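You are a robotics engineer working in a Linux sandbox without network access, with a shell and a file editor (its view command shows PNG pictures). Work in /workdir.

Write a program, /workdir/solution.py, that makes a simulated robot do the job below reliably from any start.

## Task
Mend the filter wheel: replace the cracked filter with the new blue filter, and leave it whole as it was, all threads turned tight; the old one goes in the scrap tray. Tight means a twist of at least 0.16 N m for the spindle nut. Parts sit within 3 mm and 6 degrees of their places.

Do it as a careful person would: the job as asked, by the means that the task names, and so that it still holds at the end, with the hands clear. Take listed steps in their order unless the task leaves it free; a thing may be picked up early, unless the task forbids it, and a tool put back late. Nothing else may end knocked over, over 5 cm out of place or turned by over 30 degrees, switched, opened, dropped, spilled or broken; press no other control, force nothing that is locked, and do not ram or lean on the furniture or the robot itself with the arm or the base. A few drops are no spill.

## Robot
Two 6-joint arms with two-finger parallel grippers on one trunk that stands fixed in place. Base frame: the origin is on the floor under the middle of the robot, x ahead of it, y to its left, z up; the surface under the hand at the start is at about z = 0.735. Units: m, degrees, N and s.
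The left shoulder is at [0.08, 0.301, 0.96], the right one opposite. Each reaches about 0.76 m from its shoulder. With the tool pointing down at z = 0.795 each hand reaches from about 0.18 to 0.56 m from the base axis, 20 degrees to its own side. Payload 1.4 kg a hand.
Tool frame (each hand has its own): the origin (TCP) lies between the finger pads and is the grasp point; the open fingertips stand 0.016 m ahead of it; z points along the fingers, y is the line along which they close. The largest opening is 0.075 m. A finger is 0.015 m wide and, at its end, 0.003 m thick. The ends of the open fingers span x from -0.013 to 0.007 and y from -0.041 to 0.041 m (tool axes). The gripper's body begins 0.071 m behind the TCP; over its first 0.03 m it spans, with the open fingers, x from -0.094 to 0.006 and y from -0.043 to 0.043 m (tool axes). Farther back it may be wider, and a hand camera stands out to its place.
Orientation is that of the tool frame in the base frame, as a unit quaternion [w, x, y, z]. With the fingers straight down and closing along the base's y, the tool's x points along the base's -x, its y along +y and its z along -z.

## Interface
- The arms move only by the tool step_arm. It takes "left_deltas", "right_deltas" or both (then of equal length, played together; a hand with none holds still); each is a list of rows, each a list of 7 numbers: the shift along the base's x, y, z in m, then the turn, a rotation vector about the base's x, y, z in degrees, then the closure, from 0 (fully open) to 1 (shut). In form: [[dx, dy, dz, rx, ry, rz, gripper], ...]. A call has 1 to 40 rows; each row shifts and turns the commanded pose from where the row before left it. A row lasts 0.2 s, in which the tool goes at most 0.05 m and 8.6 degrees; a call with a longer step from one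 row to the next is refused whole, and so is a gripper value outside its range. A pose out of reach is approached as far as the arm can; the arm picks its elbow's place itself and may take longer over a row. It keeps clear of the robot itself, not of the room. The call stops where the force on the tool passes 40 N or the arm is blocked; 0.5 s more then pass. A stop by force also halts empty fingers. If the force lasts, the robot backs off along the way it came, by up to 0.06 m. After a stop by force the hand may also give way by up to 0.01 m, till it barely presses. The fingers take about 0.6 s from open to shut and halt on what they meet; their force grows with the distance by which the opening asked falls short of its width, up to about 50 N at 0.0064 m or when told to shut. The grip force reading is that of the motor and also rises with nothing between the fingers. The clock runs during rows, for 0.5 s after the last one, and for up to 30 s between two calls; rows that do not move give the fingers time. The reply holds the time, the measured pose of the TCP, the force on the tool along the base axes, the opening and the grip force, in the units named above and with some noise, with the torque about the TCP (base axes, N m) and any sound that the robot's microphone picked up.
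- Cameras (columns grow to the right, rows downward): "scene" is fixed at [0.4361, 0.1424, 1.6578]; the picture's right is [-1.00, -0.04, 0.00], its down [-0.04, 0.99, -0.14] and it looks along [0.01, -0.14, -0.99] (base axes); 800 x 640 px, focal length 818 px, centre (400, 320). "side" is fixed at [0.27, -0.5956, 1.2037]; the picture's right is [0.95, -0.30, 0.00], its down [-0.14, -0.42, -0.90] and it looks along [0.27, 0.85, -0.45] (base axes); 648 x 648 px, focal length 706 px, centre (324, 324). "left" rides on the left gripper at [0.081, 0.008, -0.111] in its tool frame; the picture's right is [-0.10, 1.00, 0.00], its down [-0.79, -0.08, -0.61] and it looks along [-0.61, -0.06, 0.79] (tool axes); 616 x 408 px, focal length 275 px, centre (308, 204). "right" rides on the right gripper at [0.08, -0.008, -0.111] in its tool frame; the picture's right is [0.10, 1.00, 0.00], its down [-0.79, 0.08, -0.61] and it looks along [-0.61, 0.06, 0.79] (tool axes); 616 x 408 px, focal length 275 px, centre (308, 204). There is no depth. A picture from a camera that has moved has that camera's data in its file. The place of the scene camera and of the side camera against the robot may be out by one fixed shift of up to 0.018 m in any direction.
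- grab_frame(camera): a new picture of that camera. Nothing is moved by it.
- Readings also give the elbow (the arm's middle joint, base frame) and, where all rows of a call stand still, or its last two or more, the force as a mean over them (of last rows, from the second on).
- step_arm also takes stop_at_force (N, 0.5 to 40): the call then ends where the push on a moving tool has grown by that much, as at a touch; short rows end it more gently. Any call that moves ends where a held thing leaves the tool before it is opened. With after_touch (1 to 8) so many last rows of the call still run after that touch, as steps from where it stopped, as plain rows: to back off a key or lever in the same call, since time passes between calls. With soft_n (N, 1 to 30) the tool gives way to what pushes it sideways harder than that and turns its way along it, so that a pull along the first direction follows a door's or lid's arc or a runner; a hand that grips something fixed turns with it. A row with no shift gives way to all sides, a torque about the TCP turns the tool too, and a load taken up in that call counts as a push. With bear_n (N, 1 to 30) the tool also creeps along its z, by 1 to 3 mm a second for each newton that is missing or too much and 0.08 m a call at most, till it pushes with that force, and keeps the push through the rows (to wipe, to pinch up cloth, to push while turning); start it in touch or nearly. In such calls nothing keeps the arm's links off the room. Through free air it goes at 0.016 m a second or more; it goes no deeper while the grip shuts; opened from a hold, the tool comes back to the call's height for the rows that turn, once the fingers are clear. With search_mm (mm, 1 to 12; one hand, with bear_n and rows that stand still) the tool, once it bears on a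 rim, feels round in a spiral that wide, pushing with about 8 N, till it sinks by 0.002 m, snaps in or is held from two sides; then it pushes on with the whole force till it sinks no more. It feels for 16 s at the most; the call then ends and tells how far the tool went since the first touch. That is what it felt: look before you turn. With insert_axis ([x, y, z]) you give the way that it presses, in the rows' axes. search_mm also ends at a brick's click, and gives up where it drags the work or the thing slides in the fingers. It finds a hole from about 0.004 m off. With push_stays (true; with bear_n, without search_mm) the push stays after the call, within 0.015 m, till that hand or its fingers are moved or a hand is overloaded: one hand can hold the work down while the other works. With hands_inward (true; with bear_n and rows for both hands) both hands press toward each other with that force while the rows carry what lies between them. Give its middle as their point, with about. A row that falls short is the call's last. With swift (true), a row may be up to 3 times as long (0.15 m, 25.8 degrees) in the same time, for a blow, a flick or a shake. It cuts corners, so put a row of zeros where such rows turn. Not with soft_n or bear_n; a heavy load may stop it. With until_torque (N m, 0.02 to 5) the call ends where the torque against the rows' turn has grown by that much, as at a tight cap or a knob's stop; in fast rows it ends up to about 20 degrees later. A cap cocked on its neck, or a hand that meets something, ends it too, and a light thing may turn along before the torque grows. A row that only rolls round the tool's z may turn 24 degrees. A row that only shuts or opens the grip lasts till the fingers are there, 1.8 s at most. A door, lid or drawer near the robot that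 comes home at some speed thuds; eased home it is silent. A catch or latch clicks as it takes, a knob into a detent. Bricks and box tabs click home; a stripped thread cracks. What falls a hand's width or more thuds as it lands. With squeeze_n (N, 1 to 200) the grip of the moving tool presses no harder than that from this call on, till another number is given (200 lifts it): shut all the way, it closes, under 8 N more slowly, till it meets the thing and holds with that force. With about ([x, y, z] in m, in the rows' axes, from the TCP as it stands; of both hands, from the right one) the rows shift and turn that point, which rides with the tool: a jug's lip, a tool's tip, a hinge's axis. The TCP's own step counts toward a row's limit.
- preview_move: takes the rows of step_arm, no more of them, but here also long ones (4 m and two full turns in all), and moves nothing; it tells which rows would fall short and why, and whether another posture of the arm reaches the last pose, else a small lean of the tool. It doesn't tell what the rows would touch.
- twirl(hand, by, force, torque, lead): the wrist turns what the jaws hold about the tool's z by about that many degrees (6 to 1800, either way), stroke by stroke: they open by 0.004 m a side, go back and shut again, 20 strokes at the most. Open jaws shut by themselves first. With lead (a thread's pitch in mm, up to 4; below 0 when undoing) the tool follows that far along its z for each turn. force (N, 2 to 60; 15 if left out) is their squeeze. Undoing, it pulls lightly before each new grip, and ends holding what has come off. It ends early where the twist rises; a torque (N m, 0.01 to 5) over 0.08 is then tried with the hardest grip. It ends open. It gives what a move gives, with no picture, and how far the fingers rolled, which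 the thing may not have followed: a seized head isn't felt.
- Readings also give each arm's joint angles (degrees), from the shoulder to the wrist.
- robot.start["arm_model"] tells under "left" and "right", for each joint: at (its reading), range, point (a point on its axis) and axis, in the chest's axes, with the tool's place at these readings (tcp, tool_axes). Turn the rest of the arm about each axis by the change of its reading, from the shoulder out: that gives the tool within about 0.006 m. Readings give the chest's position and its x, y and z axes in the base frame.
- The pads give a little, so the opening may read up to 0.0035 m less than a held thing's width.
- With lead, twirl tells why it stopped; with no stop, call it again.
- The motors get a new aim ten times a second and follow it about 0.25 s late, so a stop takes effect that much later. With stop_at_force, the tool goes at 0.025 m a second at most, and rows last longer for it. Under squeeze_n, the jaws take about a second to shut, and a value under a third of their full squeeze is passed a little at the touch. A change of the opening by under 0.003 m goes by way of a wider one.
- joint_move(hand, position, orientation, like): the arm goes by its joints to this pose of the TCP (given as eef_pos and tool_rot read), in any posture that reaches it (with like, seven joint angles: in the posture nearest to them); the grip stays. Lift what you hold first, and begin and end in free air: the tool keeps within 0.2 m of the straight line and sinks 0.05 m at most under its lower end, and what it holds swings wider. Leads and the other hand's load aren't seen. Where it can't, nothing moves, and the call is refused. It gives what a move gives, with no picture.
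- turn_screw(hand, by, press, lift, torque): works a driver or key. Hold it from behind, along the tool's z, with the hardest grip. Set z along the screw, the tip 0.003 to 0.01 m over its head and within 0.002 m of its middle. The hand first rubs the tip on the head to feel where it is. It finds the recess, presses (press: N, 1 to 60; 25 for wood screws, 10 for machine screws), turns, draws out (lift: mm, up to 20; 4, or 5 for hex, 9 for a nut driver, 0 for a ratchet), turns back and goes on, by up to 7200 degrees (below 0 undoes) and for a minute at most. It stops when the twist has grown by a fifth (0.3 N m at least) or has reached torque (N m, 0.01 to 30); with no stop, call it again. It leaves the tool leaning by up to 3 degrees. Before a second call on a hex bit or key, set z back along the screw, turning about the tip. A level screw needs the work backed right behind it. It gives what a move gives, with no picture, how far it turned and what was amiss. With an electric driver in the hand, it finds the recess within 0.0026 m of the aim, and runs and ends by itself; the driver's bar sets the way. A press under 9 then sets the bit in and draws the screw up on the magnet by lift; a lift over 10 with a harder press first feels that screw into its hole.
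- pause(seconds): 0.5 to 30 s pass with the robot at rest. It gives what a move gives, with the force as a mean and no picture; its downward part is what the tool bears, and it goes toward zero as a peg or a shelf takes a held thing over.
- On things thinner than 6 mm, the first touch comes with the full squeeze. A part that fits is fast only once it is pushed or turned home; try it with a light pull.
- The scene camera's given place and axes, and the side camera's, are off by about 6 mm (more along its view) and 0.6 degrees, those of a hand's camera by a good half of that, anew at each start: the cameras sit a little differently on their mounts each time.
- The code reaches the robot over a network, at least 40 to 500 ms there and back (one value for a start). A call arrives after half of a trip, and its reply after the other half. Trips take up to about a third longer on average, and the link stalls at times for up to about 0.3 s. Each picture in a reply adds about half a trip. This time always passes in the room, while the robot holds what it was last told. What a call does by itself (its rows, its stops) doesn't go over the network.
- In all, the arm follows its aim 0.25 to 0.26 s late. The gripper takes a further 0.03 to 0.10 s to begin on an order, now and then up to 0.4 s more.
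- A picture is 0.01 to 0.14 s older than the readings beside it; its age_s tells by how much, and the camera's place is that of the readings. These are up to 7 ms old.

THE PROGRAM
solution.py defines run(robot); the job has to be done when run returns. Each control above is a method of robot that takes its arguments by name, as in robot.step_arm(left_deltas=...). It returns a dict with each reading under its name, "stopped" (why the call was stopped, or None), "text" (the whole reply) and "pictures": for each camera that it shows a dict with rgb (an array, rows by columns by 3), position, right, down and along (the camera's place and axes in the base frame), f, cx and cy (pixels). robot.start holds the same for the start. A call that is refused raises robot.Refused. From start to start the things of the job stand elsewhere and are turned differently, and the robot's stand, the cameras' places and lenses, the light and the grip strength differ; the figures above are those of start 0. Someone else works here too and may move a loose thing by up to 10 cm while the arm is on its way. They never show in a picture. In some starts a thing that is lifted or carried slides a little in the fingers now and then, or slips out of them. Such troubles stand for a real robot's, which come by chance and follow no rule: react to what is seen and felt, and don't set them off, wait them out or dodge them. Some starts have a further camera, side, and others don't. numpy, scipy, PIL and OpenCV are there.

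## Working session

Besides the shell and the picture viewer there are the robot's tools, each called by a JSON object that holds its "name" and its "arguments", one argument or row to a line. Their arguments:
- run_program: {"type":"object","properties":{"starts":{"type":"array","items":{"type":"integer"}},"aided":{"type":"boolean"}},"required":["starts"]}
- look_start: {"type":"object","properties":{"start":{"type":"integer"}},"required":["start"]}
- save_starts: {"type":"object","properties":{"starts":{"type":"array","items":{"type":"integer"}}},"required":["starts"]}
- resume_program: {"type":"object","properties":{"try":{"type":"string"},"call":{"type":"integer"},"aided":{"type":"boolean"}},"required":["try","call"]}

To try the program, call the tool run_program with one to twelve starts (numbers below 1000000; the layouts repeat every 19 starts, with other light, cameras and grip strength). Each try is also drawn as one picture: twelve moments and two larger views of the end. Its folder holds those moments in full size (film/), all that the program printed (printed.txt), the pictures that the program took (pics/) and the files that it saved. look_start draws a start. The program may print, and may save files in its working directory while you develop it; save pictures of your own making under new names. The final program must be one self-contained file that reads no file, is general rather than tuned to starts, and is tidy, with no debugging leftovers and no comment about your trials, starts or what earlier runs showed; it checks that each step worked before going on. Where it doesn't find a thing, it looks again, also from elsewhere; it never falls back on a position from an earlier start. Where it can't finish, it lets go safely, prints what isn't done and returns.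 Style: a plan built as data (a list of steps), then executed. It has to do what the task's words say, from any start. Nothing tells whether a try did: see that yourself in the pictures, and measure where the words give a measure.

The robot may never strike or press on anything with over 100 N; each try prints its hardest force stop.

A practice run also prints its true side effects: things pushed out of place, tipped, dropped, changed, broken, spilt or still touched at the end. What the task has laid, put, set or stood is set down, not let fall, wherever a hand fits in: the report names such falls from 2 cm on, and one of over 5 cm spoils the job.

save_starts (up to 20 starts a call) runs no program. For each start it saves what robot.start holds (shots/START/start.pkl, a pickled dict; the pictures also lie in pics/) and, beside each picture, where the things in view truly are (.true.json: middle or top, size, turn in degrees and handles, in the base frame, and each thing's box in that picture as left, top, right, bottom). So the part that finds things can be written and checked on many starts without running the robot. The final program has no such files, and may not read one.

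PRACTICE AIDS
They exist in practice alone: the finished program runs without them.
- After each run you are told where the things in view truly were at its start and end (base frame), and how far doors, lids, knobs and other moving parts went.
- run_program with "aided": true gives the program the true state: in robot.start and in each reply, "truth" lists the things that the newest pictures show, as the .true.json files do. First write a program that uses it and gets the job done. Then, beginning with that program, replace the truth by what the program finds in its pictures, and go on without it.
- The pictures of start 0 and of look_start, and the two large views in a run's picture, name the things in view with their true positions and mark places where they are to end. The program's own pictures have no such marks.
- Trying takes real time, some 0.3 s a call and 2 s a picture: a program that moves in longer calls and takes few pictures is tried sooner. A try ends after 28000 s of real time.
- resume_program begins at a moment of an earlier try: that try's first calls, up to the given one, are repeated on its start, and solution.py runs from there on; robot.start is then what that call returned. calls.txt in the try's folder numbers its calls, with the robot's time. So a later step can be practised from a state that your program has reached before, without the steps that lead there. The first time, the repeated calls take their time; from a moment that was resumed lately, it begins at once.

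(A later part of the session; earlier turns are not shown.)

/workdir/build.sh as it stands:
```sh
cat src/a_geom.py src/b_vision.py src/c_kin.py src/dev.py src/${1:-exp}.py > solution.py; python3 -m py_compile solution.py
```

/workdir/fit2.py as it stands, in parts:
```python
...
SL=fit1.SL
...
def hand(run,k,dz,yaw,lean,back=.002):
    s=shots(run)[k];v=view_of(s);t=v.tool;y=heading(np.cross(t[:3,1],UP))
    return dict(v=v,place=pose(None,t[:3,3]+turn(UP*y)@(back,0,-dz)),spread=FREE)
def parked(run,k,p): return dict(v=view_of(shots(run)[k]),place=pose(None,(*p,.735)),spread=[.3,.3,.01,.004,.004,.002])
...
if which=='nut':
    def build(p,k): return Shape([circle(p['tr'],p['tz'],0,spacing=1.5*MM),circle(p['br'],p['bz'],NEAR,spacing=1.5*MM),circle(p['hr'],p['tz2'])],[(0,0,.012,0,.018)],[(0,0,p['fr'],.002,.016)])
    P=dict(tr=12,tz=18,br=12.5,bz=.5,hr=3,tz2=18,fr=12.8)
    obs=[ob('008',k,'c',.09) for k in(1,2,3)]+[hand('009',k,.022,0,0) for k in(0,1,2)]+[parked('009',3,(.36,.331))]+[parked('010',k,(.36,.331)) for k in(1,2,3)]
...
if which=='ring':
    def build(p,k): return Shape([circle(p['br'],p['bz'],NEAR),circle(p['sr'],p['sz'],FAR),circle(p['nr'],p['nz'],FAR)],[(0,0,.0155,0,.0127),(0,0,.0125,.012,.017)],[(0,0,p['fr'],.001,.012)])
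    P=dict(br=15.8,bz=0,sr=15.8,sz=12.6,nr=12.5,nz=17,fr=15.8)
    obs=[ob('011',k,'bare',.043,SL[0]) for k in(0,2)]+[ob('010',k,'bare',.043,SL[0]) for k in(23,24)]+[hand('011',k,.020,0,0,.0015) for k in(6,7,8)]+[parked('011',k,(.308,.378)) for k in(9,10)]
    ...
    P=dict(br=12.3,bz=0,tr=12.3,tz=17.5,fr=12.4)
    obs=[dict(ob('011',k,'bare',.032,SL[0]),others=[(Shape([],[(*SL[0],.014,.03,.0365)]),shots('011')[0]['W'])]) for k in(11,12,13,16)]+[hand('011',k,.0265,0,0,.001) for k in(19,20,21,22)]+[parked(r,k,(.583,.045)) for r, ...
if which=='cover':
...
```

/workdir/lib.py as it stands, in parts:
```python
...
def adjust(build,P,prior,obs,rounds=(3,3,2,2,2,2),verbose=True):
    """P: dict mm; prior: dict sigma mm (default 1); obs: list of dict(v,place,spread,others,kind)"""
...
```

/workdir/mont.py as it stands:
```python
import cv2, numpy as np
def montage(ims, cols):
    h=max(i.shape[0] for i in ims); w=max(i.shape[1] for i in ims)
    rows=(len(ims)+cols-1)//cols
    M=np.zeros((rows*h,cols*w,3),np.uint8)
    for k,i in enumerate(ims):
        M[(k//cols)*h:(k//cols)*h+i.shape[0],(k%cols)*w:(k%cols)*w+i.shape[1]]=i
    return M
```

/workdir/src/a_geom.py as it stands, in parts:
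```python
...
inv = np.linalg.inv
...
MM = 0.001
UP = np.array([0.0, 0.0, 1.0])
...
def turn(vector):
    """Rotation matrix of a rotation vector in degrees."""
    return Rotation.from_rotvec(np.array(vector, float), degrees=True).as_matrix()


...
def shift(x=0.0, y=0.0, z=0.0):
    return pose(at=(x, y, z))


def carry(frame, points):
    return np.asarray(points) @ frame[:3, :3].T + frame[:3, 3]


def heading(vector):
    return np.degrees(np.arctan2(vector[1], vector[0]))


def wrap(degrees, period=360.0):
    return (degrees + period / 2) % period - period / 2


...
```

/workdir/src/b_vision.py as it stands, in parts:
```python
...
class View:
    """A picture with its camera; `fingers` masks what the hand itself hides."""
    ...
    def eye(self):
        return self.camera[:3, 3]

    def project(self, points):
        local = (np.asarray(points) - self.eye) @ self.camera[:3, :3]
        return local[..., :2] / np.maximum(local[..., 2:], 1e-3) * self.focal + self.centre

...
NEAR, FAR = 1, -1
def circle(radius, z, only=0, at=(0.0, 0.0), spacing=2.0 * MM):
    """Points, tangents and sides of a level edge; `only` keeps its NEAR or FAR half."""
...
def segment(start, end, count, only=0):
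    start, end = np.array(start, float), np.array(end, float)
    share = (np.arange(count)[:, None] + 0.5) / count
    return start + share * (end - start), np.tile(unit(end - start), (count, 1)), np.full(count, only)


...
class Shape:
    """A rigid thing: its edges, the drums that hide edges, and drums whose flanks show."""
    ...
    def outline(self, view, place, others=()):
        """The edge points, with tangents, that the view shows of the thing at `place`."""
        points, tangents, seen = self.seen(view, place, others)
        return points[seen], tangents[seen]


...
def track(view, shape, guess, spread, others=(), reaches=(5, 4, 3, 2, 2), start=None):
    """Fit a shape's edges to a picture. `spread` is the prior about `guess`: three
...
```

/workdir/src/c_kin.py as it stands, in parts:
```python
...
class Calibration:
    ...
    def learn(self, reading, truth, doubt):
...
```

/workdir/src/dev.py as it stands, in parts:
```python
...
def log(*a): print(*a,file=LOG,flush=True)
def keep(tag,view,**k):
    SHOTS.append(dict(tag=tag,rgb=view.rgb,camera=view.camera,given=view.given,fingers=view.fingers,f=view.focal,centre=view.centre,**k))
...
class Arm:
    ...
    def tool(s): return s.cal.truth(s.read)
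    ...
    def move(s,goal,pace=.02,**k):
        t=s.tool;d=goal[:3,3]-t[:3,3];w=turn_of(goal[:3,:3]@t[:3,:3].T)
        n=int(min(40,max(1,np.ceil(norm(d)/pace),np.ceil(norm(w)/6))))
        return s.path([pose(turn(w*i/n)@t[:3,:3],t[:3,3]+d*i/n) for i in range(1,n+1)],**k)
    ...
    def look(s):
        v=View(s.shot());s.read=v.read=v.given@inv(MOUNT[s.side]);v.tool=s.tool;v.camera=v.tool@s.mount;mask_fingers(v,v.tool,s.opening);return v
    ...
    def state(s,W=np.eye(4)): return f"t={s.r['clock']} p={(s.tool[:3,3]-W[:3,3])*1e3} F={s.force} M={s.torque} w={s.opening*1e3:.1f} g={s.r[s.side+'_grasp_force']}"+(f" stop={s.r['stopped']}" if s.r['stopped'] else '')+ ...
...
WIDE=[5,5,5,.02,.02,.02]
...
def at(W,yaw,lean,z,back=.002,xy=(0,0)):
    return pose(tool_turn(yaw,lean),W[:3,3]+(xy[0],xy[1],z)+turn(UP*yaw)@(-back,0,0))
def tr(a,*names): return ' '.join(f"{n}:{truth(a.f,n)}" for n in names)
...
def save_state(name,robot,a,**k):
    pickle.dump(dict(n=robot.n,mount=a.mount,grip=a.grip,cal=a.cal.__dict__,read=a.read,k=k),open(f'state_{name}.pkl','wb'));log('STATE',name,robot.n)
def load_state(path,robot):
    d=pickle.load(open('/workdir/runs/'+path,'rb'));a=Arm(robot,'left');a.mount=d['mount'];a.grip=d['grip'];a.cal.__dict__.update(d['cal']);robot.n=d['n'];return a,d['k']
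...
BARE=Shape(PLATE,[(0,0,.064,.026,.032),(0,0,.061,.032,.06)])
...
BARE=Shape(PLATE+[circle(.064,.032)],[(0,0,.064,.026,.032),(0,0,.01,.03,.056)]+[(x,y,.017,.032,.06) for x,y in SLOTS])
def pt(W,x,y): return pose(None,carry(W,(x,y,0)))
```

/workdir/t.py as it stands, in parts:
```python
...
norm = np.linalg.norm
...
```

View /workdir/v/a.png

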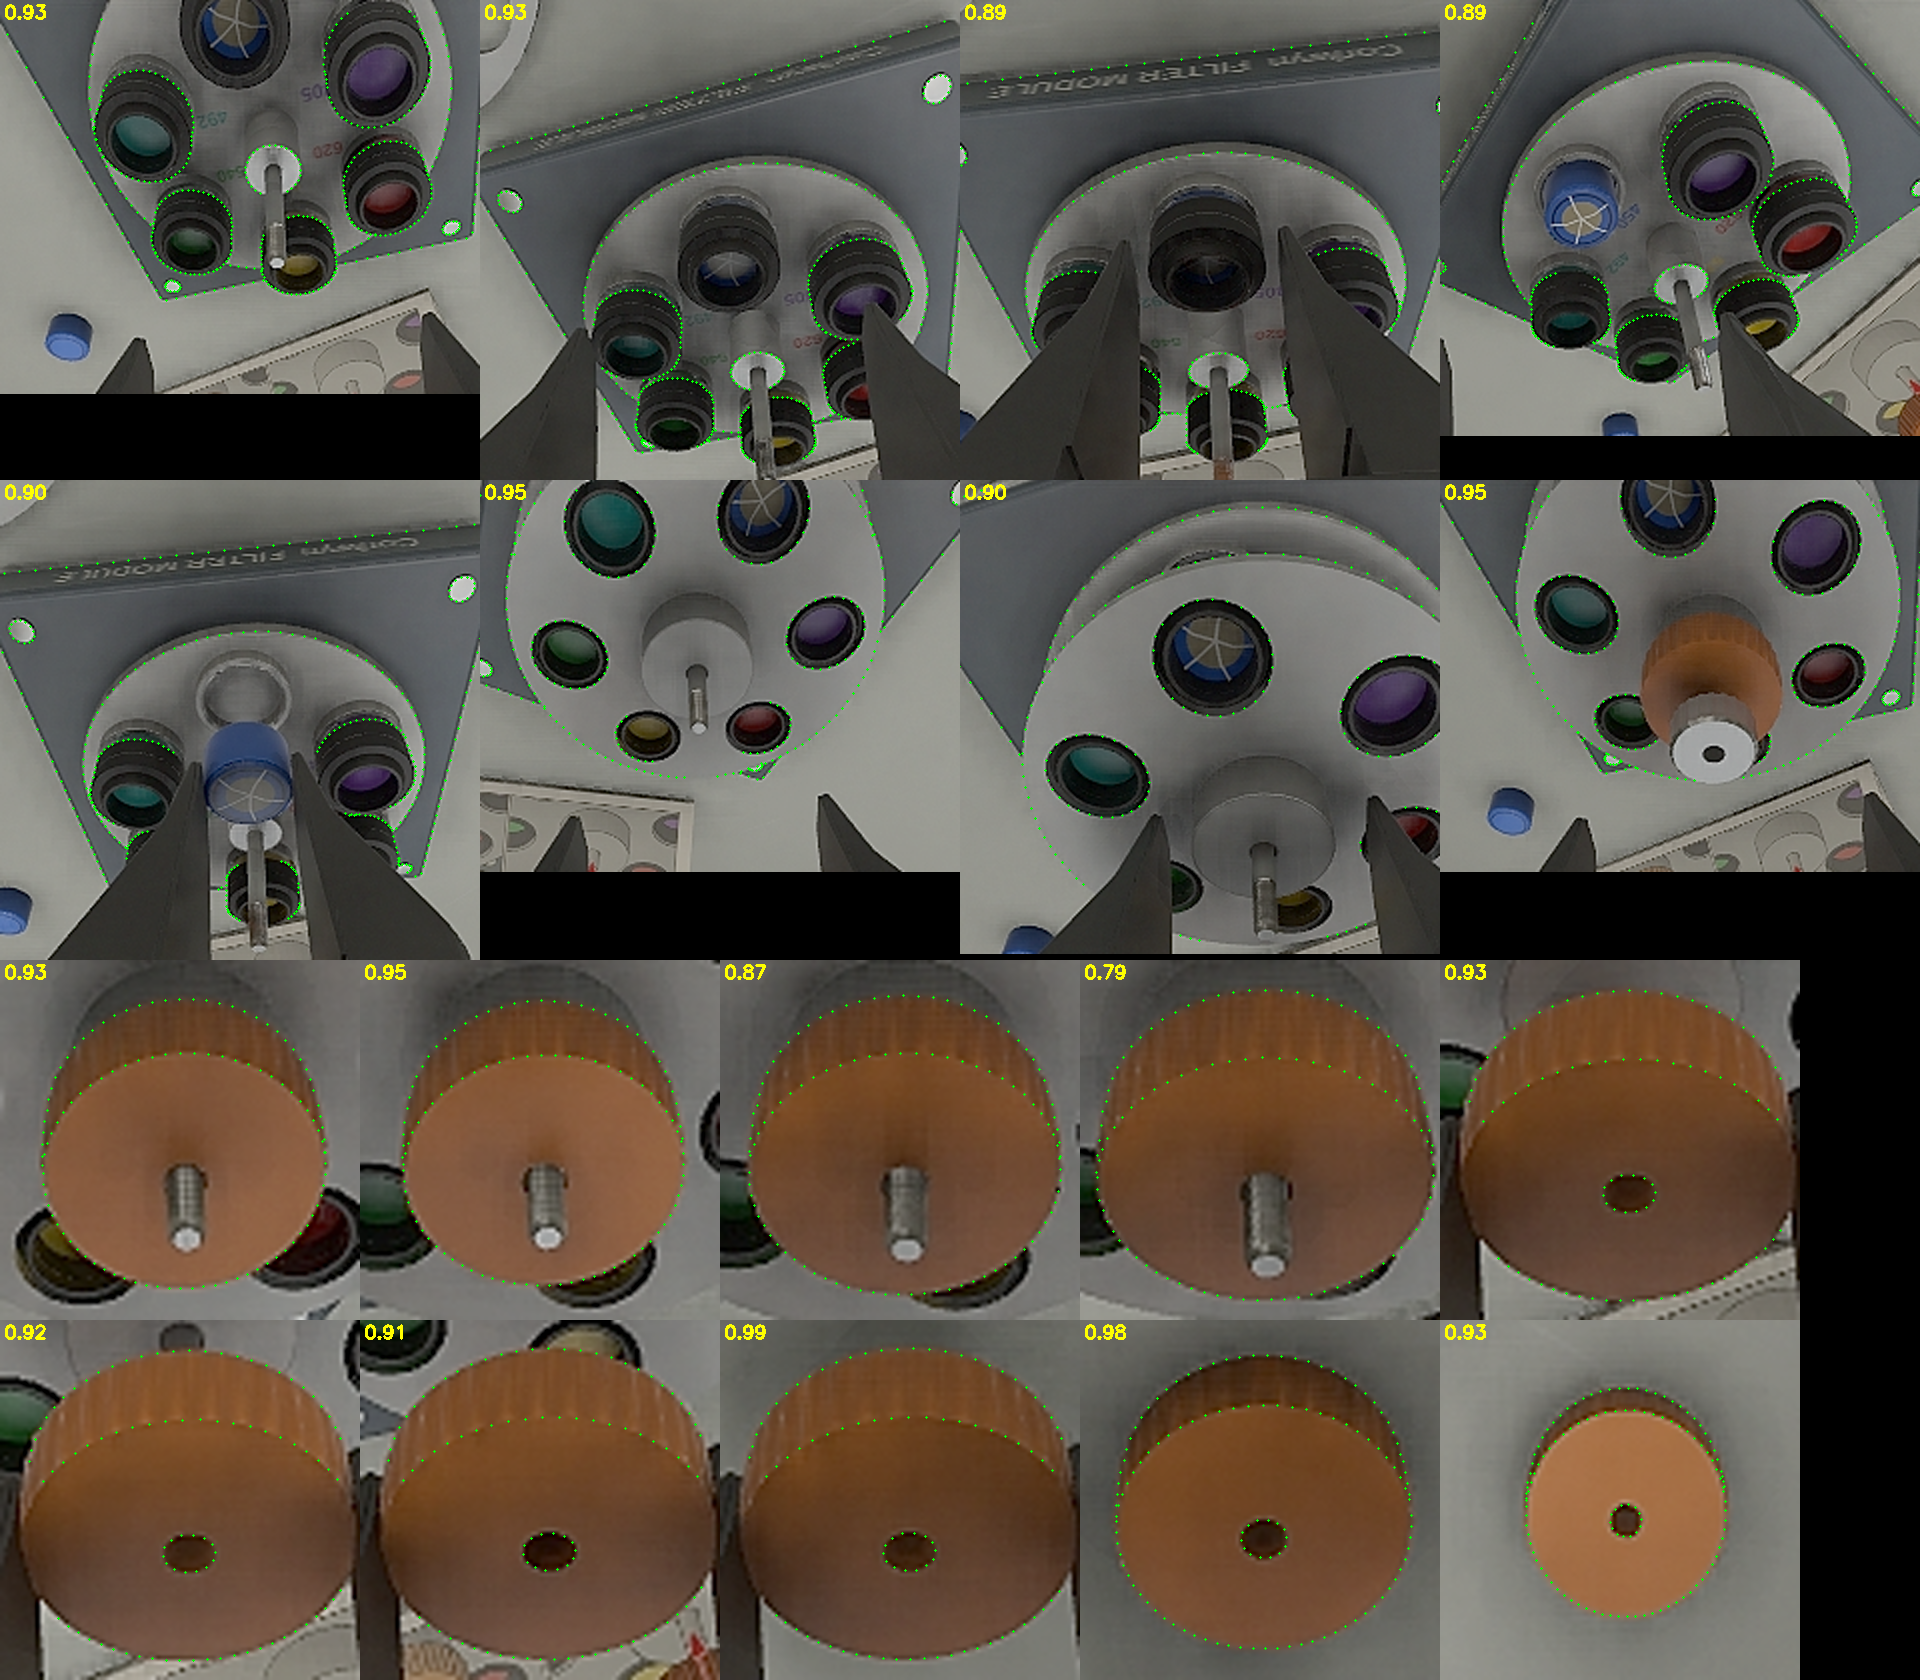

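```bash
cd /workdir && sed -i "s/s=shots(run)\[k\];v=view_of(s);t=v.tool;/s=shots(run)[k];v=view_of(s);t=v.tool if v.tool is not None else v.camera@inv(pickle.load(open('runs\/008_start0\/state_off.pkl','rb'))['mount']);/; s/for r,k in(('010',21),('011',13),('009',7))/for r,k in(('010',21),('011',13))/" fit2.py && for w in nut filter ring; do python3 fit2.py $w | cut -c1-150; cp v/a.png v/$w.png; done; python3 - <<'EOF'
import cv2,numpy as np
ims=[cv2.imread(f'/workdir/v/{w}.png') for w in('nut','filter','ring')]
W=max(i.shape[1] for i in ims)
cv2.imwrite('/workdir/v/a.png',cv2.resize(np.vstack([np.pad(i,((0,0),(0,W-i.shape[1]),(0,0))) for i in ims]),None,fx=.7,fy=.7,interpolation=cv2.INTER_AREA))
EOF
```

```text
tr=12.56(0.05) tz=14.73(0.26) br=13.43(0.11) bz=2.95(0.35) hr=3.00(1.00) tz2=18.00(1.00) fr=13.49(0.07)
shares [0.17 0.15 0.19 0.29 0.29 0.26 0.31 0.16 0.19 0.13]
[-0.87 -1.76 -1.43] [ 0.1   0.13 -0.  ] [0.87 0.93 0.01 1.29 1.13 2.06]
[ 1.76 -2.17 -3.29] [-0.06 -0.24 -0.  ] [0.91 0.95 0.01 0.66 1.62 1.77]
[ 0.   -0.65 -1.58] [0.14 0.04 0.  ] [0.94 0.81 0.01 0.63 1.32 1.71]
[-2.63 -1.32 -1.65] [ 0.   -0.06 -0.  ] [0.3  0.29 0.01 0.25 0.5  0.84]
[-0.76  3.72 -0.52] [ 0.01  0.03 -0.  ] [0.28 0.28 0.01 0.21 0.14 0.64]
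[-2.37  4.17  2.19] [ 0.02 -0.09  0.  ] [0.29 0.28 0.01 0.23 0.17 0.63]
[-1.76  4.28  2.32] [-0.02 -0.02 -0.  ] [0.28 0.29 0.01 0.24 0.14 0.73]
[ 0.28 -0.54  0.08] [0.09 0.04 0.  ] [0.2  0.2  0.01 0.22 0.11 0.18]
[0.05 0.36 0.1 ] [-0.04  0.    0.  ] [0.2  0.2  0.01 0.22 0.1  0.18]
[0.09 0.06 0.06] [-0.01  0.01 -0.  ] [0.2  0.2  0.01 0.22 0.13 0.18]
br=15.76(0.05) bz=-0.21(0.25) sr=15.84(0.05) sz=12.46(0.22) nr=14.63(0.08) nz=16.78(0.27) fr=15.75(0.05)
shares [0.72 0.71 0.73 0.74 0.68 0.77 0.64 0.76 0.85]
[-0.16  0.11  0.04] [ 0.03  0.   -0.  ] [0.19 0.19 0.01 0.05 0.12 0.15]
[-0.21  0.18  0.02] [-0.04 -0.    0.  ] [0.19 0.19 0.01 0.05 0.13 0.14]
[-0.01  0.03 -0.02] [ 0.01 -0.01  0.  ] [0.2  0.19 0.01 0.06 0.11 0.17]
[-0.1   0.14  0.  ] [0.01 0.01 0.  ] [0.2  0.19 0.01 0.05 0.12 0.16]
[ 1.55 -0.16  0.04] [-0.11 -0.03  0.  ] [0.77 0.73 0.01 0.33 0.09 0.33]
[1.4  0.4  0.14] [ 0.08 -0.01 -0.  ] [0.73 0.74 0.01 0.34 0.12 0.36]
[1.26 0.37 0.39] [ 0.23 -0.19  0.  ] [0.76 0.75 0.01 0.35 0.12 0.38]
[2.12 3.02 0.77] [ 0.08 -0.04 -0.  ] [0.27 0.29 0.01 0.2  0.08 0.29]
[1.64 3.69 0.11] [ 0.03 -0.09 -0.  ] [0.28 0.29 0.01 0.25 0.1  0.65]Traceback (most recent call last):
  File "/workdir/fit2.py", line 38, in <module>
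    P=adjust(build,P,dict(hz=.01),obs,(5,4,3,3,2,2,2))
  File "/workdir/lib.py", line 26, in adjust
    U=v.project(carry(pl,pts));N=v.normals(carry(pl,pts),tg@pl[:3,:3].T);off,st=v.edges(U,N,reach)
                                                                                ~~~~~~~^^^^^^^^^^^
  File "<string>", line 47, in edges
  File "<string>", line 47, in <genexpr>
  File "<string>", line 38, in sample
cv2.error: OpenCV(4.12.0) /io/opencv/modules/imgproc/src/imgwarp.cpp:1703: error: (-215:Assertion failed) !_map1.empty() in function 'remap'
```

View /workdir/v/a.png

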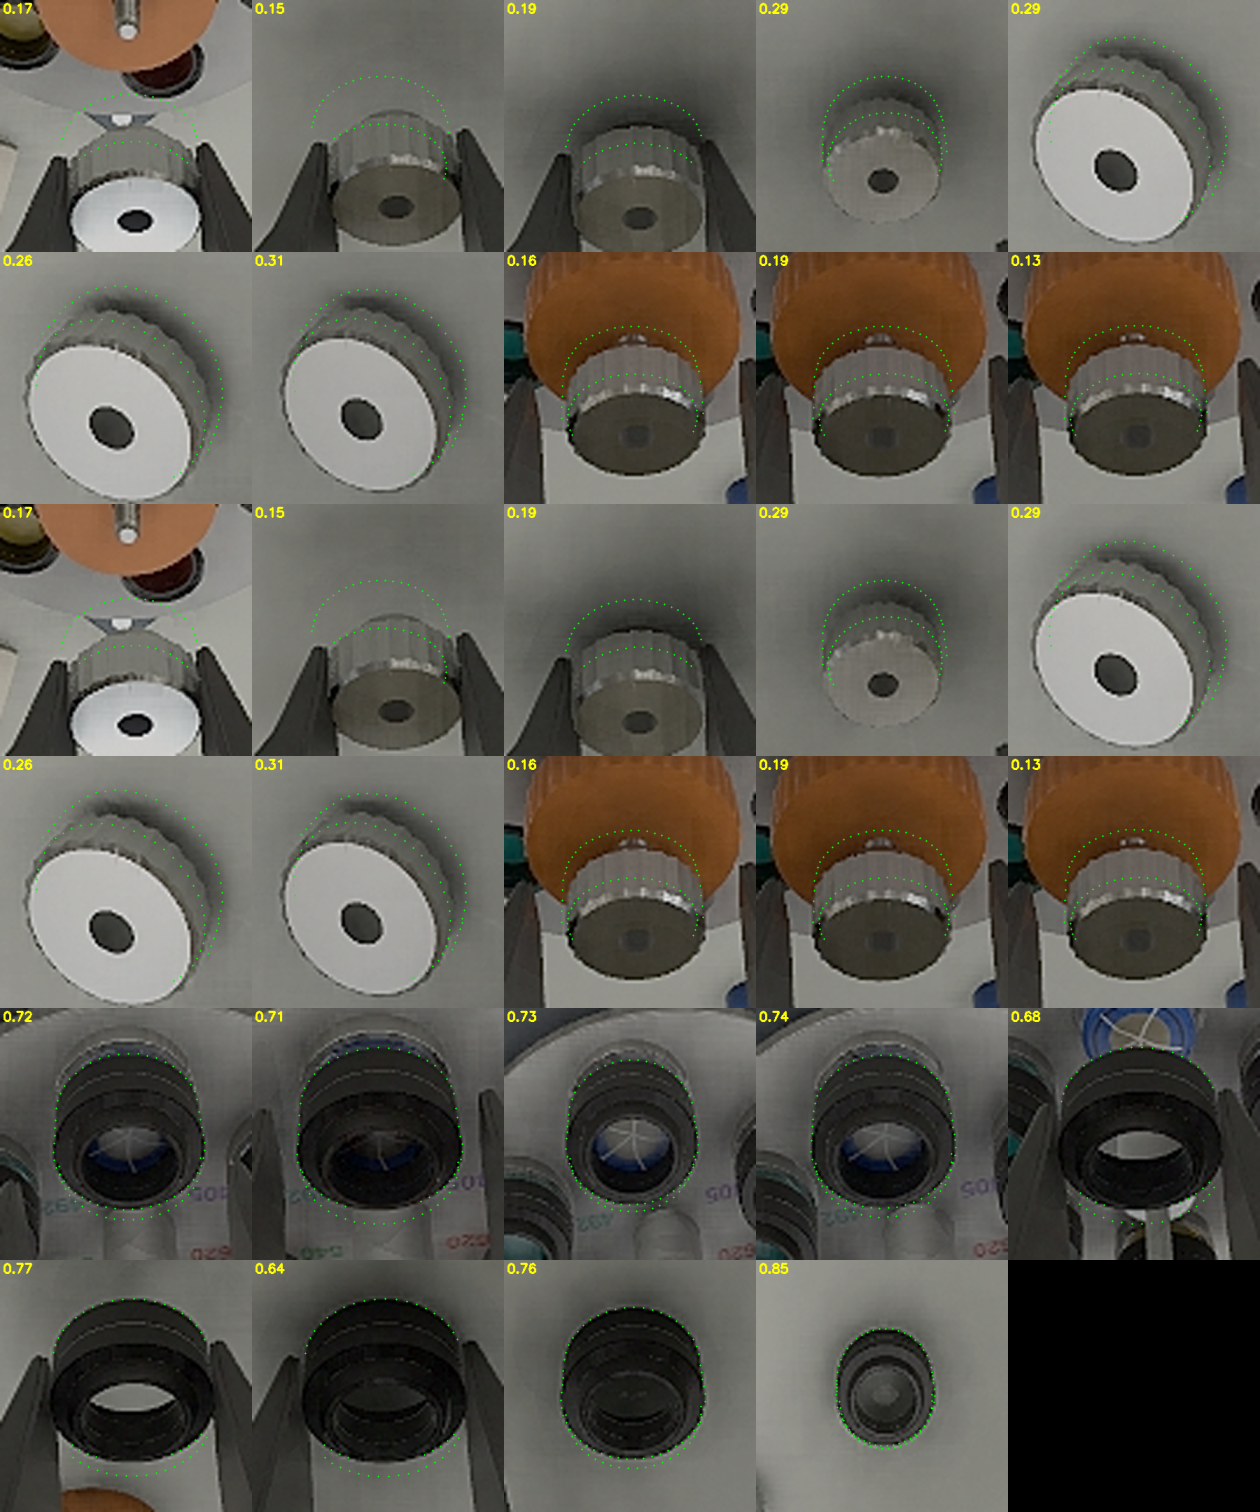

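```bash
cd /workdir && python3 - <<'EOF'
s=open('fit2.py').read()
s=s.replace("[(0,0,.012,0,.018)],[(0,0,p['fr'],.002,.016)])","[(0,0,.012,.007,min(p['tz'],p['tz2']))],[(0,0,p['fr'],.008,.016)])").replace("P=dict(tr=12,tz=18,br=12.5,bz=.5","P=dict(tr=12,tz=18,br=12.8,bz=6.5")
s=s.replace(",circle(p['nr'],p['nz'],FAR)],[(0,0,.0155,0,.0127),(0,0,.0125,.012,.017)]","],[(0,0,.0155,0,.0126)]").replace("nr=12.5,nz=17,","")
s=s.replace("+[parked(r,k,(.583,.045)) for r,k in(('010',21),('011',13))]","")
s=s.replace("others=[(Shape([],[(*SL[0],.014,.03,.0365)])","others=[(Shape([],[(*SL[0],.014,.03,.036)])")
s=s.replace("P=adjust(build,P,dict(hz=.01),obs,","P=adjust(build,P,dict(hz=.01,tz2=.01 if which=='nut' else 1),obs,")
open('fit2.py','w').write(s)
EOF
for w in nut filter ring; do python3 fit2.py $w | cut -c1-150; cp v/a.png v/$w.png; done; python3 - <<'EOF'
import cv2,numpy as np
ims=[cv2.imread(f'/workdir/v/{w}.png') for w in('nut','filter')]
W=max(i.shape[1] for i in ims)
cv2.imwrite('/workdir/v/a.png',cv2.resize(np.vstack([np.pad(i,((0,0),(0,W-i.shape[1]),(0,0))) for i in ims]),None,fx=.7,fy=.7,interpolation=cv2.INTER_AREA))
EOF
```

```text
tr=12.10(0.03) tz=18.07(0.05) br=13.14(0.05) bz=7.02(0.09) hr=3.32(0.02) tz2=18.00(0.01) fr=13.37(0.04)
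shares [0.95 0.98 0.97 0.87 0.94 0.97 0.94 0.86 0.81 0.83]
[ 1.11  0.84 -0.11] [-0.56  0.03 -0.  ] [0.41 0.4  0.01 0.35 0.34 0.36]
[ 0.68  1.43 -0.07] [-0.11  0.11  0.  ] [0.38 0.44 0.01 0.25 0.42 0.35]
[ 0.58  1.34 -0.02] [-0.17  0.2   0.  ] [0.39 0.46 0.01 0.24 0.41 0.34]
[-0.62  1.37 -3.06] [-0.02  0.1   0.  ] [0.26 0.26 0.01 0.16 0.3  0.4 ]
[ 1.09  1.85 -1.38] [0.13 0.02 0.  ] [0.24 0.23 0.01 0.13 0.1  0.23]
[ 0.76  2.39 -0.8 ] [0.17 0.01 0.  ] [0.23 0.22 0.01 0.13 0.1  0.22]
[ 0.82  2.32 -0.8 ] [ 0.11  0.   -0.  ] [0.25 0.23 0.01 0.13 0.1  0.25]
[0.45 0.16 0.28] [-0.04  0.15 -0.  ] [0.18 0.16 0.01 0.15 0.08 0.14]
[0.86 0.1  0.41] [-0.09  0.21  0.  ] [0.18 0.17 0.01 0.15 0.08 0.14]
[0.36 0.31 0.32] [-0.04  0.13 -0.  ] [0.18 0.16 0.01 0.15 0.08 0.14]
br=12.68(0.11) bz=-5.10(0.31) tr=11.77(0.07) tz=17.06(0.23) fr=12.89(0.07)
shares [0.64 0.58 0.65 0.84 0.68 0.56 0.47 0.52]
[ 0.22 -0.2  -0.06] [ 0.01  0.02 -0.  ] [0.2  0.2  0.01 0.11 0.15 0.18]
[-0.51 -0.08 -0.21] [ 0.02 -0.05  0.  ] [0.2  0.2  0.01 0.13 0.13 0.18]
[-0.01 -0.03  0.01] [-0.01 -0.01 -0.  ] [0.2  0.2  0.01 0.09 0.19 0.17]
[ 0.05 -0.02 -0.01] [-0.    0.01  0.  ] [0.2  0.2  0.01 0.08 0.19 0.16]
[ 3.13 -0.55  4.99] [-0.07  0.31  0.  ] [0.82 0.94 0.01 0.34 0.1  0.45]
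[ 3.19 -0.35  5.23] [-0.02 -0.33  0.  ] [0.89 0.96 0.01 0.44 0.11 0.59]
[-6.54  0.31  4.71] [ 0.45 -0.08  0.  ] [0.79 0.94 0.01 0.41 0.12 0.38]
[-0.13 -0.48  4.29] [ 0.11 -0.35 -0.  ] [0.76 0.95 0.01 0.47 0.24 0.4 ]
br=15.78(0.05) bz=-0.14(0.25) sr=15.83(0.05) sz=12.51(0.22) fr=15.75(0.05)
shares [0.95 1.   0.93 0.95 0.97 1.   1.   1.   1.  ]
[-0.17 -0.01  0.04] [ 0.02  0.01 -0.  ] [0.19 0.19 0.01 0.05 0.12 0.15]
[-0.22  0.03 -0.04] [-0.06 -0.01  0.  ] [0.19 0.19 0.01 0.05 0.13 0.14]
[-0.02 -0.05 -0.02] [-0.01 -0.01  0.  ] [0.2  0.19 0.01 0.06 0.11 0.17]
[-0.12  0.04  0.01] [0.   0.01 0.  ] [0.2  0.19 0.01 0.06 0.12 0.16]
[ 1.4  -0.12 -0.03] [-0.08 -0.   -0.  ] [0.77 0.71 0.01 0.38 0.1  0.39]
[1.25 0.38 0.06] [0.   0.01 0.  ] [0.74 0.69 0.01 0.36 0.12 0.38]
[1.1  0.34 0.32] [ 0.14 -0.15  0.  ] [0.74 0.69 0.01 0.36 0.12 0.38]
[1.94 2.97 0.85] [ 0.07 -0.    0.  ] [0.28 0.29 0.01 0.21 0.08 0.3 ]
[1.48 3.65 0.52] [-0.    0.01 -0.  ] [0.29 0.3  0.01 0.26 0.1  0.69]
```

View /workdir/v/a.png

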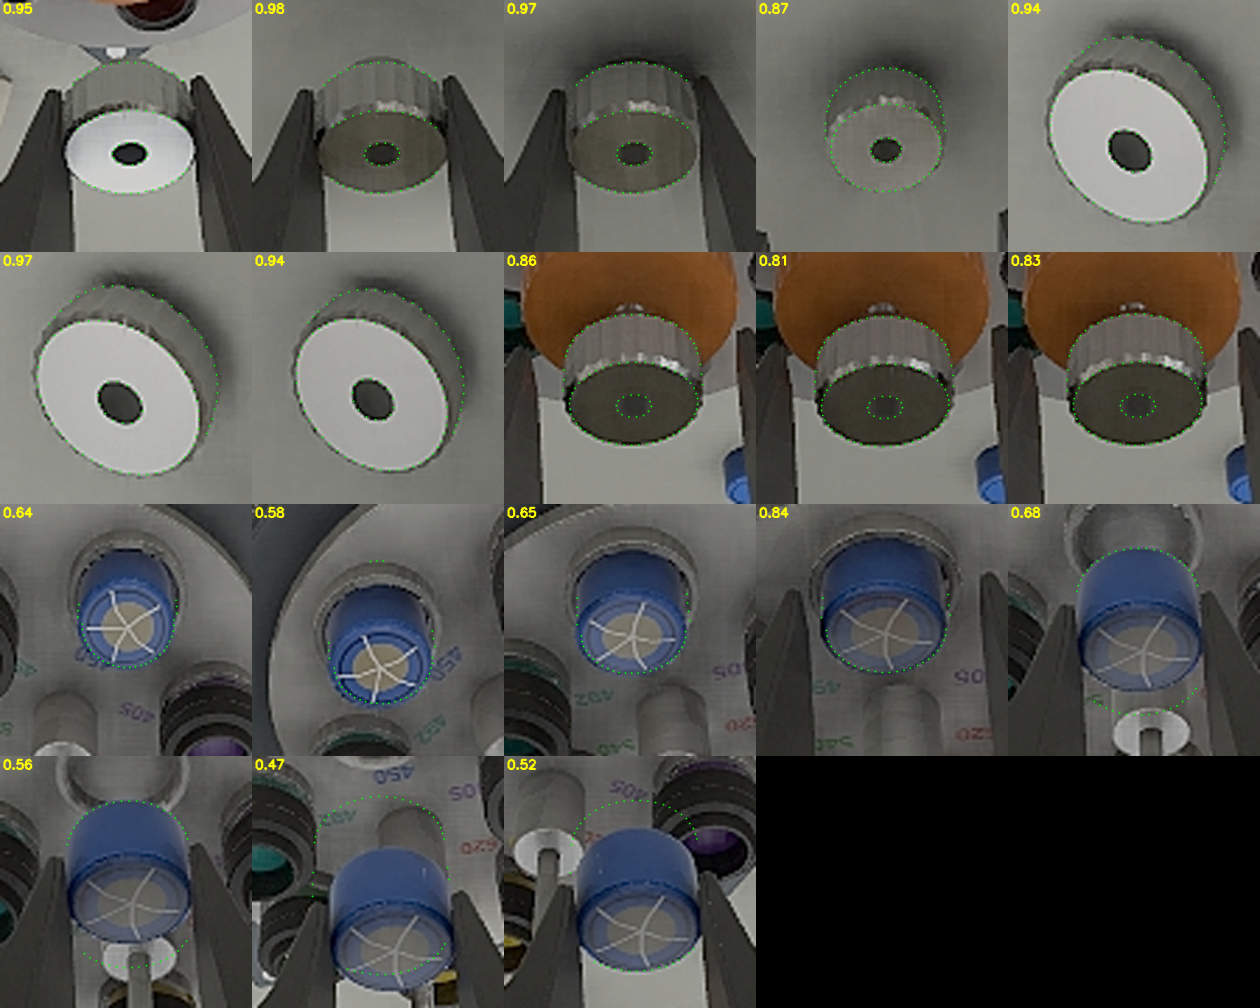

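{"name": "save_starts", "arguments": {
  "starts": [19,24,28,43,47,62]
}}

```text
shots/19: start.pkl, pics/000_scene.true.json, pics/000_right.true.json, pics/000_left.true.json, pics/000_side.true.json
shots/24: start.pkl, pics/000_scene.true.json, pics/000_right.true.json, pics/000_left.true.json, pics/000_side.true.json
shots/28: start.pkl, pics/000_scene.true.json, pics/000_right.true.json, pics/000_left.true.json, pics/000_side.true.json
shots/43: start.pkl, pics/000_scene.true.json, pics/000_right.true.json, pics/000_left.true.json, pics/000_side.true.json
shots/47: start.pkl, pics/000_scene.true.json, pics/000_right.true.json, pics/000_left.true.json, pics/000_side.true.json
shots/62: start.pkl, pics/000_scene.true.json, pics/000_right.true.json, pics/000_left.true.json, pics/000_side.true.json
```

```bash
cd /workdir && cat > tab.py <<'EOF'
from lib import *
import json
for n in list(range(19))+[19,24,28,43,47,62]:
    st=pickle.load(open(f'shots/{n}/start.pkl','rb'));T={}
    for f in glob.glob(f'shots/{n}/pics/*.true.json'):
        for t in json.load(open(f))['things']: T[t['name']]=t
    m=T.get('filter module');b=T.get('blue filter');s=T.get('scrap')
    v=View(st['pictures']['scene']);hsv=cv2.cvtColor(v.rgb,cv2.COLOR_RGB2HSV)
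    r=((hsv[...,0]<6)|(hsv[...,0]>168))&(hsv[...,1]>110)&(hsv[...,2]>50)
    k,l,S,C=cv2.connectedComponentsWithStats(r.astype(np.uint8));i=S[1:,4].argmax()+1
    d=v.camera[:3,:3]@np.r_[(C[i]-v.centre)/v.focal,1];p=v.eye+d*(.745-v.eye[2])/d[2]
    f=lambda p:f"({p[0]:.3f},{p[1]:.3f}) L{norm(np.array(p[:2])-(.06,.3)):.2f} R{norm(np.array(p[:2])-(.06,-.3)):.2f}"
    print(n,'M',f(m['centre']) if m else None,m and m['yaw'],'| B',b and f(b['centre']),'| T',f(p),S[i,4],s and (s.get('top') or s.get('centre'),s['size']),'side' in st['pictures'],np.round(v.eye,2))
EOF
python3 tab.py
```

```text
0 M (0.490,0.202) L0.44 R0.66 -94.0 | B (0.583,0.045) L0.58 R0.63 | T (0.531,-0.143) L0.65 R0.50 6063 None True [0.44 0.14 1.66]
1 M (0.514,0.092) L0.50 R0.60 -55.0 | B (0.579,-0.062) L0.63 R0.57 | T (0.548,-0.151) L0.66 R0.51 4783 None True [0.26 0.05 1.75]
2 M (0.512,0.176) L0.47 R0.66 -125.0 | B (0.564,-0.073) L0.63 R0.55 | T (0.421,-0.099) L0.54 R0.41 5158 None True [0.49 0.66 1.44]
3 M (0.531,0.198) L0.48 R0.69 -142.0 | B (0.496,-0.033) L0.55 R0.51 | T (0.577,-0.141) L0.68 R0.54 4752 None True [ 0.2  -0.22  1.94]
4 M (0.539,0.208) L0.49 R0.70 -97.0 | B (0.534,0.041) L0.54 R0.58 | T (0.573,-0.135) L0.67 R0.54 5025 None True [ 0.4  -0.    1.67]
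5 M (0.541,0.162) L0.50 R0.67 -86.0 | B (0.760,0.084) L0.73 R0.80 | T (0.558,-0.167) L0.68 R0.52 4710 None True [0.37 0.59 1.42]
6 M (0.545,0.126) L0.52 R0.65 -77.0 | B (0.541,-0.026) L0.58 R0.55 | T (0.620,-0.140) L0.71 R0.58 4034 None True [ 0.09 -0.02  1.99]
7 M (0.528,0.209) L0.48 R0.69 -24.0 | B (0.381,0.110) L0.37 R0.52 | T (0.546,-0.029) L0.59 R0.56 7493 None True [0.35 0.06 1.68]
8 M (0.495,0.144) L0.46 R0.62 -87.0 | B (0.540,-0.018) L0.58 R0.56 | T (0.651,-0.055) L0.69 R0.64 7914 None True [ 0.38 -0.2   1.62]
9 M (0.539,0.185) L0.49 R0.68 -87.0 | B (0.689,-0.205) L0.81 R0.64 | T (0.702,-0.064) L0.74 R0.68 5703 None True [0.27 0.06 1.66]
10 M (0.517,0.167) L0.48 R0.65 -118.0 | B (0.643,-0.030) L0.67 R0.64 | T (0.582,0.182) L0.54 R0.71 219 None True [0.38 0.56 1.49]
11 M (0.511,0.062) L0.51 R0.58 -103.0 | B (0.552,-0.119) L0.65 R0.52 | T (0.682,-0.048) L0.71 R0.67 4833 None True [0.33 0.52 1.51]
12 M (0.537,0.092) L0.52 R0.62 -91.0 | B (0.541,-0.088) L0.62 R0.53 | T (0.539,-0.245) L0.73 R0.48 6637 None True [ 0.24 -0.01  1.62]
13 M (0.510,0.287) L0.45 R0.74 -144.0 | B (0.499,-0.011) L0.54 R0.53 | T (0.606,-0.058) L0.65 R0.60 4782 None True [0.37 0.61 1.53]
14 M (0.434,0.322) L0.37 R0.73 -32.0 | B (0.520,-0.087) L0.60 R0.51 | T (0.525,0.076) L0.52 R0.60 5718 None True [0.12 0.01 1.69]
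15 M (0.435,0.244) L0.38 R0.66 -96.0 | B (0.543,-0.017) L0.58 R0.56 | T (0.388,-0.034) L0.47 R0.42 1381 None True [0.31 0.09 1.69]
16 M (0.481,0.211) L0.43 R0.66 -115.0 | B (0.666,0.096) L0.64 R0.72 | T (0.633,-0.024) L0.66 R0.64 3646 None True [0.57 0.7  1.49]
17 M (0.407,0.190) L0.36 R0.60 -89.0 | B (0.631,0.137) L0.59 R0.72 | T (0.562,0.030) L0.57 R0.60 4180 None True [0.19 0.25 1.65]
18 M (0.457,0.169) L0.42 R0.61 -85.0 | B (0.535,-0.040) L0.58 R0.54 | T (0.595,-0.162) L0.71 R0.55 3936 None True [0.18 0.08 2.04]
19 M (0.490,0.202) L0.44 R0.66 -94.0 | B (0.583,0.046) L0.58 R0.63 | T (0.541,-0.142) L0.65 R0.51 9740 None True [ 0.22 -0.07  1.6 ]
24 M (0.541,0.162) L0.50 R0.67 -86.0 | B (0.760,0.084) L0.73 R0.80 | T (0.542,-0.130) L0.65 R0.51 4073 None True [0.19 0.25 1.98]
28 M (0.539,0.185) L0.49 R0.68 -87.0 | B (0.689,-0.205) L0.81 R0.64 | T (0.704,-0.059) L0.74 R0.69 6541 None True [0.4  0.47 1.56]
43 M (0.541,0.162) L0.50 R0.67 -86.0 | B (0.760,0.084) L0.73 R0.80 | T (0.562,-0.153) L0.68 R0.52 6334 None True [0.39 0.51 1.51]
47 M (0.539,0.185) L0.49 R0.68 -87.0 | B (0.689,-0.205) L0.81 R0.64 | T (0.701,-0.079) L0.74 R0.68 3325 None True [0.12 0.56 1.84]
62 M (0.541,0.162) L0.50 R0.67 -86.0 | B (0.760,0.084) L0.73 R0.80 | T (0.583,-0.159) L0.70 R0.54 5680 None True [0.35 0.59 1.42]
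```

```bash
cd /workdir && cat > src/d_shapes.py <<'EOF'
# ---------------------------------------------------------------- the parts
# Each shape stands on its own origin; sizes are in millimetres.

def rim(radius, z, only=0, at=(0, 0), spacing=2.0):
    return circle(radius * MM, z * MM, only, np.multiply(at, MM), spacing * MM)


def drum(radius, foot, top, at=(0, 0)):
    return tuple(MM * np.array([*at, radius, foot, top]))


def square(half, z, only):
    corners = [MM * np.array([half * x, half * y, z]) for x, y in CORNERS]
    return [segment(corners[k - 1], corners[k], 30, only) for k in range(4)]


def ring_shape(z=0.0, at=(0, 0), spacing=2.0):
    return Shape([rim(15.8, z, NEAR, at, spacing), rim(15.8, z + 12.6, FAR, at, spacing)],
                 [drum(15.8, z, z + 12.6, at)], [drum(15.75, z + 1, z + 12, at)])


CORNERS = [(-1, -1), (1, -1), (1, 1), (-1, 1)]
SLOTS = [45 * turn(UP * angle)[:2, 0] for angle in range(270, 630, 60)]
PLATE = Shape(square(79.8, 20.5, FAR) + square(79.25, 1.9, NEAR) + [rim(66, 31.5)]
              + [rim(3.8, 23.4, 0, (69.07 * x, 69.07 * y)) for x, y in CORNERS], [drum(66, 26, 31.5)])
OPEN_MODULE = sum((ring_shape(43, at, 2.5) + Shape([], [drum(15, 32, 38, at)]) for at in SLOTS[1:]),
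                  PLATE + Shape([rim(9.75, 55.4)], [drum(9.7, 32, 55.4), drum(4, 55.4, 103),
                                                    drum(18, 32, 60, SLOTS[0])]))
SHUT_MODULE = PLATE + Shape([rim(64.05, 59.9, FAR)] + [rim(13.37, 60, 0, at, 3) for at in SLOTS],
                            [drum(64, 55, 59.9), drum(19.5, 60, 76), drum(23, 76, 90), drum(14, 90, 115)]
                            + [drum(17, 32, 56, at) for at in SLOTS])
NUT = Shape([rim(12.1, 18, spacing=1.5), rim(13.15, 7, NEAR, spacing=1.5), rim(3.3, 18)],
            [drum(12.1, 7, 18)], [drum(13.3, 8, 16)])
PULLEY = Shape([rim(22.25, 14), rim(22.25, 0.3, NEAR), rim(3.45, 14)], [drum(22.25, 0.3, 14)],
               [drum(22.5, 1, 13)])
COVER = Shape([rim(64, 4), rim(19, 19.75), rim(18.85, 4, NEAR), rim(3.6, 20)]
              + [rim(13.37, 4, 0, at, 2.5) for at in SLOTS],
              [drum(18.85, 4, 19.75), drum(64, 0, 4)], [drum(18.85, 5, 19)])
RING = ring_shape()
FILTER = Shape([rim(12.4, 0, NEAR, spacing=1.5), rim(12.2, 17.2, FAR, spacing=1.5)],
               [drum(12.2, 0, 17.2)], [drum(12.5, 1, 16)])


EOF
python3 - <<'EOF'
d=open('/workdir/src/dev.py').read()
import re
lines=[l for l in d.split('\n') if not l.startswith(('def ring_of','C4=','PLATE=','COVERED=','NUT=','BARE=','SLOTS='))]
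d='\n'.join(lines)+'''
COVERED=SHUT_MODULE;BARE=OPEN_MODULE
def inhand(a,v,shape,held,spread=(2,2,2,.002,.002,.002)):
    f=track(v,shape,v.tool@held,spread,reaches=(6,5,4,3,2,2));return inv(v.tool)@f.place,f
def both(a,W,mshape,shape,held,tag='both'):
    v=a.look();held,f=inhand(a,v,shape,held)
    m=track(v,mshape,W,WIDE,[(shape,v.tool@held)],reaches=(6,6,5,4,3,2,2))
    if m.share>.6: a.cal.learn(a.read,W@inv(m.place)@v.tool,m.scatter)
    part=W@inv(m.place)@f.place
    keep(tag,v,tool=v.tool,W=m.place,part=f.place,marks=[v.project(carry(m.place,mshape.outline(v,m.place,[(shape,f.place)])[0])),v.project(carry(f.place,shape.outline(v,f.place)[0]))])
    return held,part,(round(m.share,2),round(f.share,2))
def perr(part,goal): return f"d={(part[:3,3]-goal[:3,3])*1e3} tilt={np.degrees(part[:2,2])} yaw={wrap(heading(part[:3,0])-heading(goal[:3,0])):.1f}"
'''
open('/workdir/src/dev.py','w').write(d)
EOF
echo 'cat src/a_geom.py src/b_vision.py src/c_kin.py src/d_shapes.py src/dev.py src/${1:-exp}.py > solution.py; python3 -m py_compile solution.py' > build.sh
cat > src/exp.py <<'EOF'
def go(robot):
    a,k=load_state('011_start0/state_filter_up2.pkl',robot);W=k['W'];h=heading(W[:3,3]-(.06,.3,0));L=10
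    S=pt(W,*SLOTS[0]*MM);yw=-4;G=S@shift(z=.032)
    held=inv(at(S,yw,L,.058,.001))@G
    a.move(G@shift(z=.04)@inv(held))
    for i in range(2):
        held,part,sh=both(a,W,BARE,FILTER,held);log('high',perr(part,G),sh,tr(a,'cracked filter'))
    for off in[(0,0),(1,0),(0,-1.5),(-2,0),(0,2.5),(3,0)]:
        g=G@shift(off[0]*MM,off[1]*MM);log('OFF',off)
        for i in range(4):
            a.move(g@shift(z=.010)@inv(held),.005)
            held,part,sh=both(a,W,BARE,FILTER,held);log('  hover',perr(part,g),sh)
            if norm(part[:2,3]-g[:2,3])<.0004:break
        a.move(g@shift(z=-.003)@inv(held),.001,stop_at_force=7);log('  down',a.state(S)[:110])
        held,part,sh=both(a,W,BARE,FILTER,held,'down');log('  at',perr(part,G),sh,tr(a,'cracked filter'))
        t=a.tool;a.move(shift(z=.022)@t,.004)
        held,part,sh=both(a,W,BARE,FILTER,held)
    save_state('tested',robot,a,W=W,held=held)
EOF
sh build.sh
```

```text
(no output)
```

{"name": "resume_program", "arguments": {
  "try": "runs/011_start0",
  "call": 527,
  "aided": true
}}

```text
start 0: the program ran to its end; ended at 734 s after 65 calls; force stops 0; side effects: fw cracked is still touched; picture: runs/013_start0/film.png
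truly, at the start (base frame, m): filter module middle [0.49, 0.202, 0.786], turned -94.0 degrees; blue filter middle [0.583, 0.045, 0.744], turned -150.0 degrees; baffle ring middle [0.445, 0.205, 0.786], turned -94.0 degrees; teal filter middle [0.465, 0.165, 0.776], turned -94.0 degrees; baffle ring middle [0.465, 0.165, 0.786], turned -94.0 degrees; green filter middle [0.51, 0.162, 0.776], turned -94.0 degrees; baffle ring middle [0.51, 0.162, 0.786], turned -94.0 degrees; yellow filter middle [0.535, 0.199, 0.776], turned -94.0 degrees; baffle ring middle [0.535, 0.199, 0.786], turned -94.0 degrees; red filter middle [0.515, 0.239, 0.776], turned -94.0 degrees; baffle ring middle [0.515, 0.239, 0.786], turned -94.0 degrees; purple filter middle [0.47, 0.242, 0.776], turned -94.0 degrees; baffle ring middle [0.47, 0.242, 0.786], turned -94.0 degrees; wheel cover middle [0.49, 0.202, 0.801], turned -94.0 degrees; belt pulley middle [0.49, 0.202, 0.818], turned -94.0 degrees; spindle nut middle [0.49, 0.202, 0.834], turned -94.0 degrees
truly, at the end (base frame, m): filter module middle [0.49, 0.202, 0.786], turned -94.0 degrees; blue filter middle [0.583, 0.045, 0.744], turned -150.0 degrees; baffle ring middle [0.308, 0.378, 0.743], turned -72.0 degrees; teal filter middle [0.465, 0.165, 0.776], turned -94.0 degrees; baffle ring middle [0.465, 0.165, 0.786], turned -94.0 degrees; green filter middle [0.51, 0.162, 0.776], turned -94.0 degrees; baffle ring middle [0.509, 0.162, 0.786], turned -94.0 degrees; yellow filter middle [0.535, 0.199, 0.776], turned -94.0 degrees; baffle ring middle [0.535, 0.2, 0.786], turned -94.0 degrees; red filter middle [0.515, 0.239, 0.776], turned -94.0 degrees; baffle ring middle [0.514, 0.239, 0.786], turned -93.0 degrees; purple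 filter middle [0.47, 0.242, 0.776], turned -94.0 degrees; baffle ring middle [0.47, 0.242, 0.786], turned -94.0 degrees; wheel cover middle [0.329, 0.124, 0.745], turned -114.0 degrees; belt pulley middle [0.398, 0.388, 0.742], turned -66.0 degrees; spindle nut middle [0.36, 0.331, 0.744], turned 170.0 degrees
```

```bash
cd /workdir && cut -c1-170 runs/012_start0/log.txt | sed 's/np.float64//g'
```

```text
cut: runs/012_start0/log.txt: No such file or directory
```

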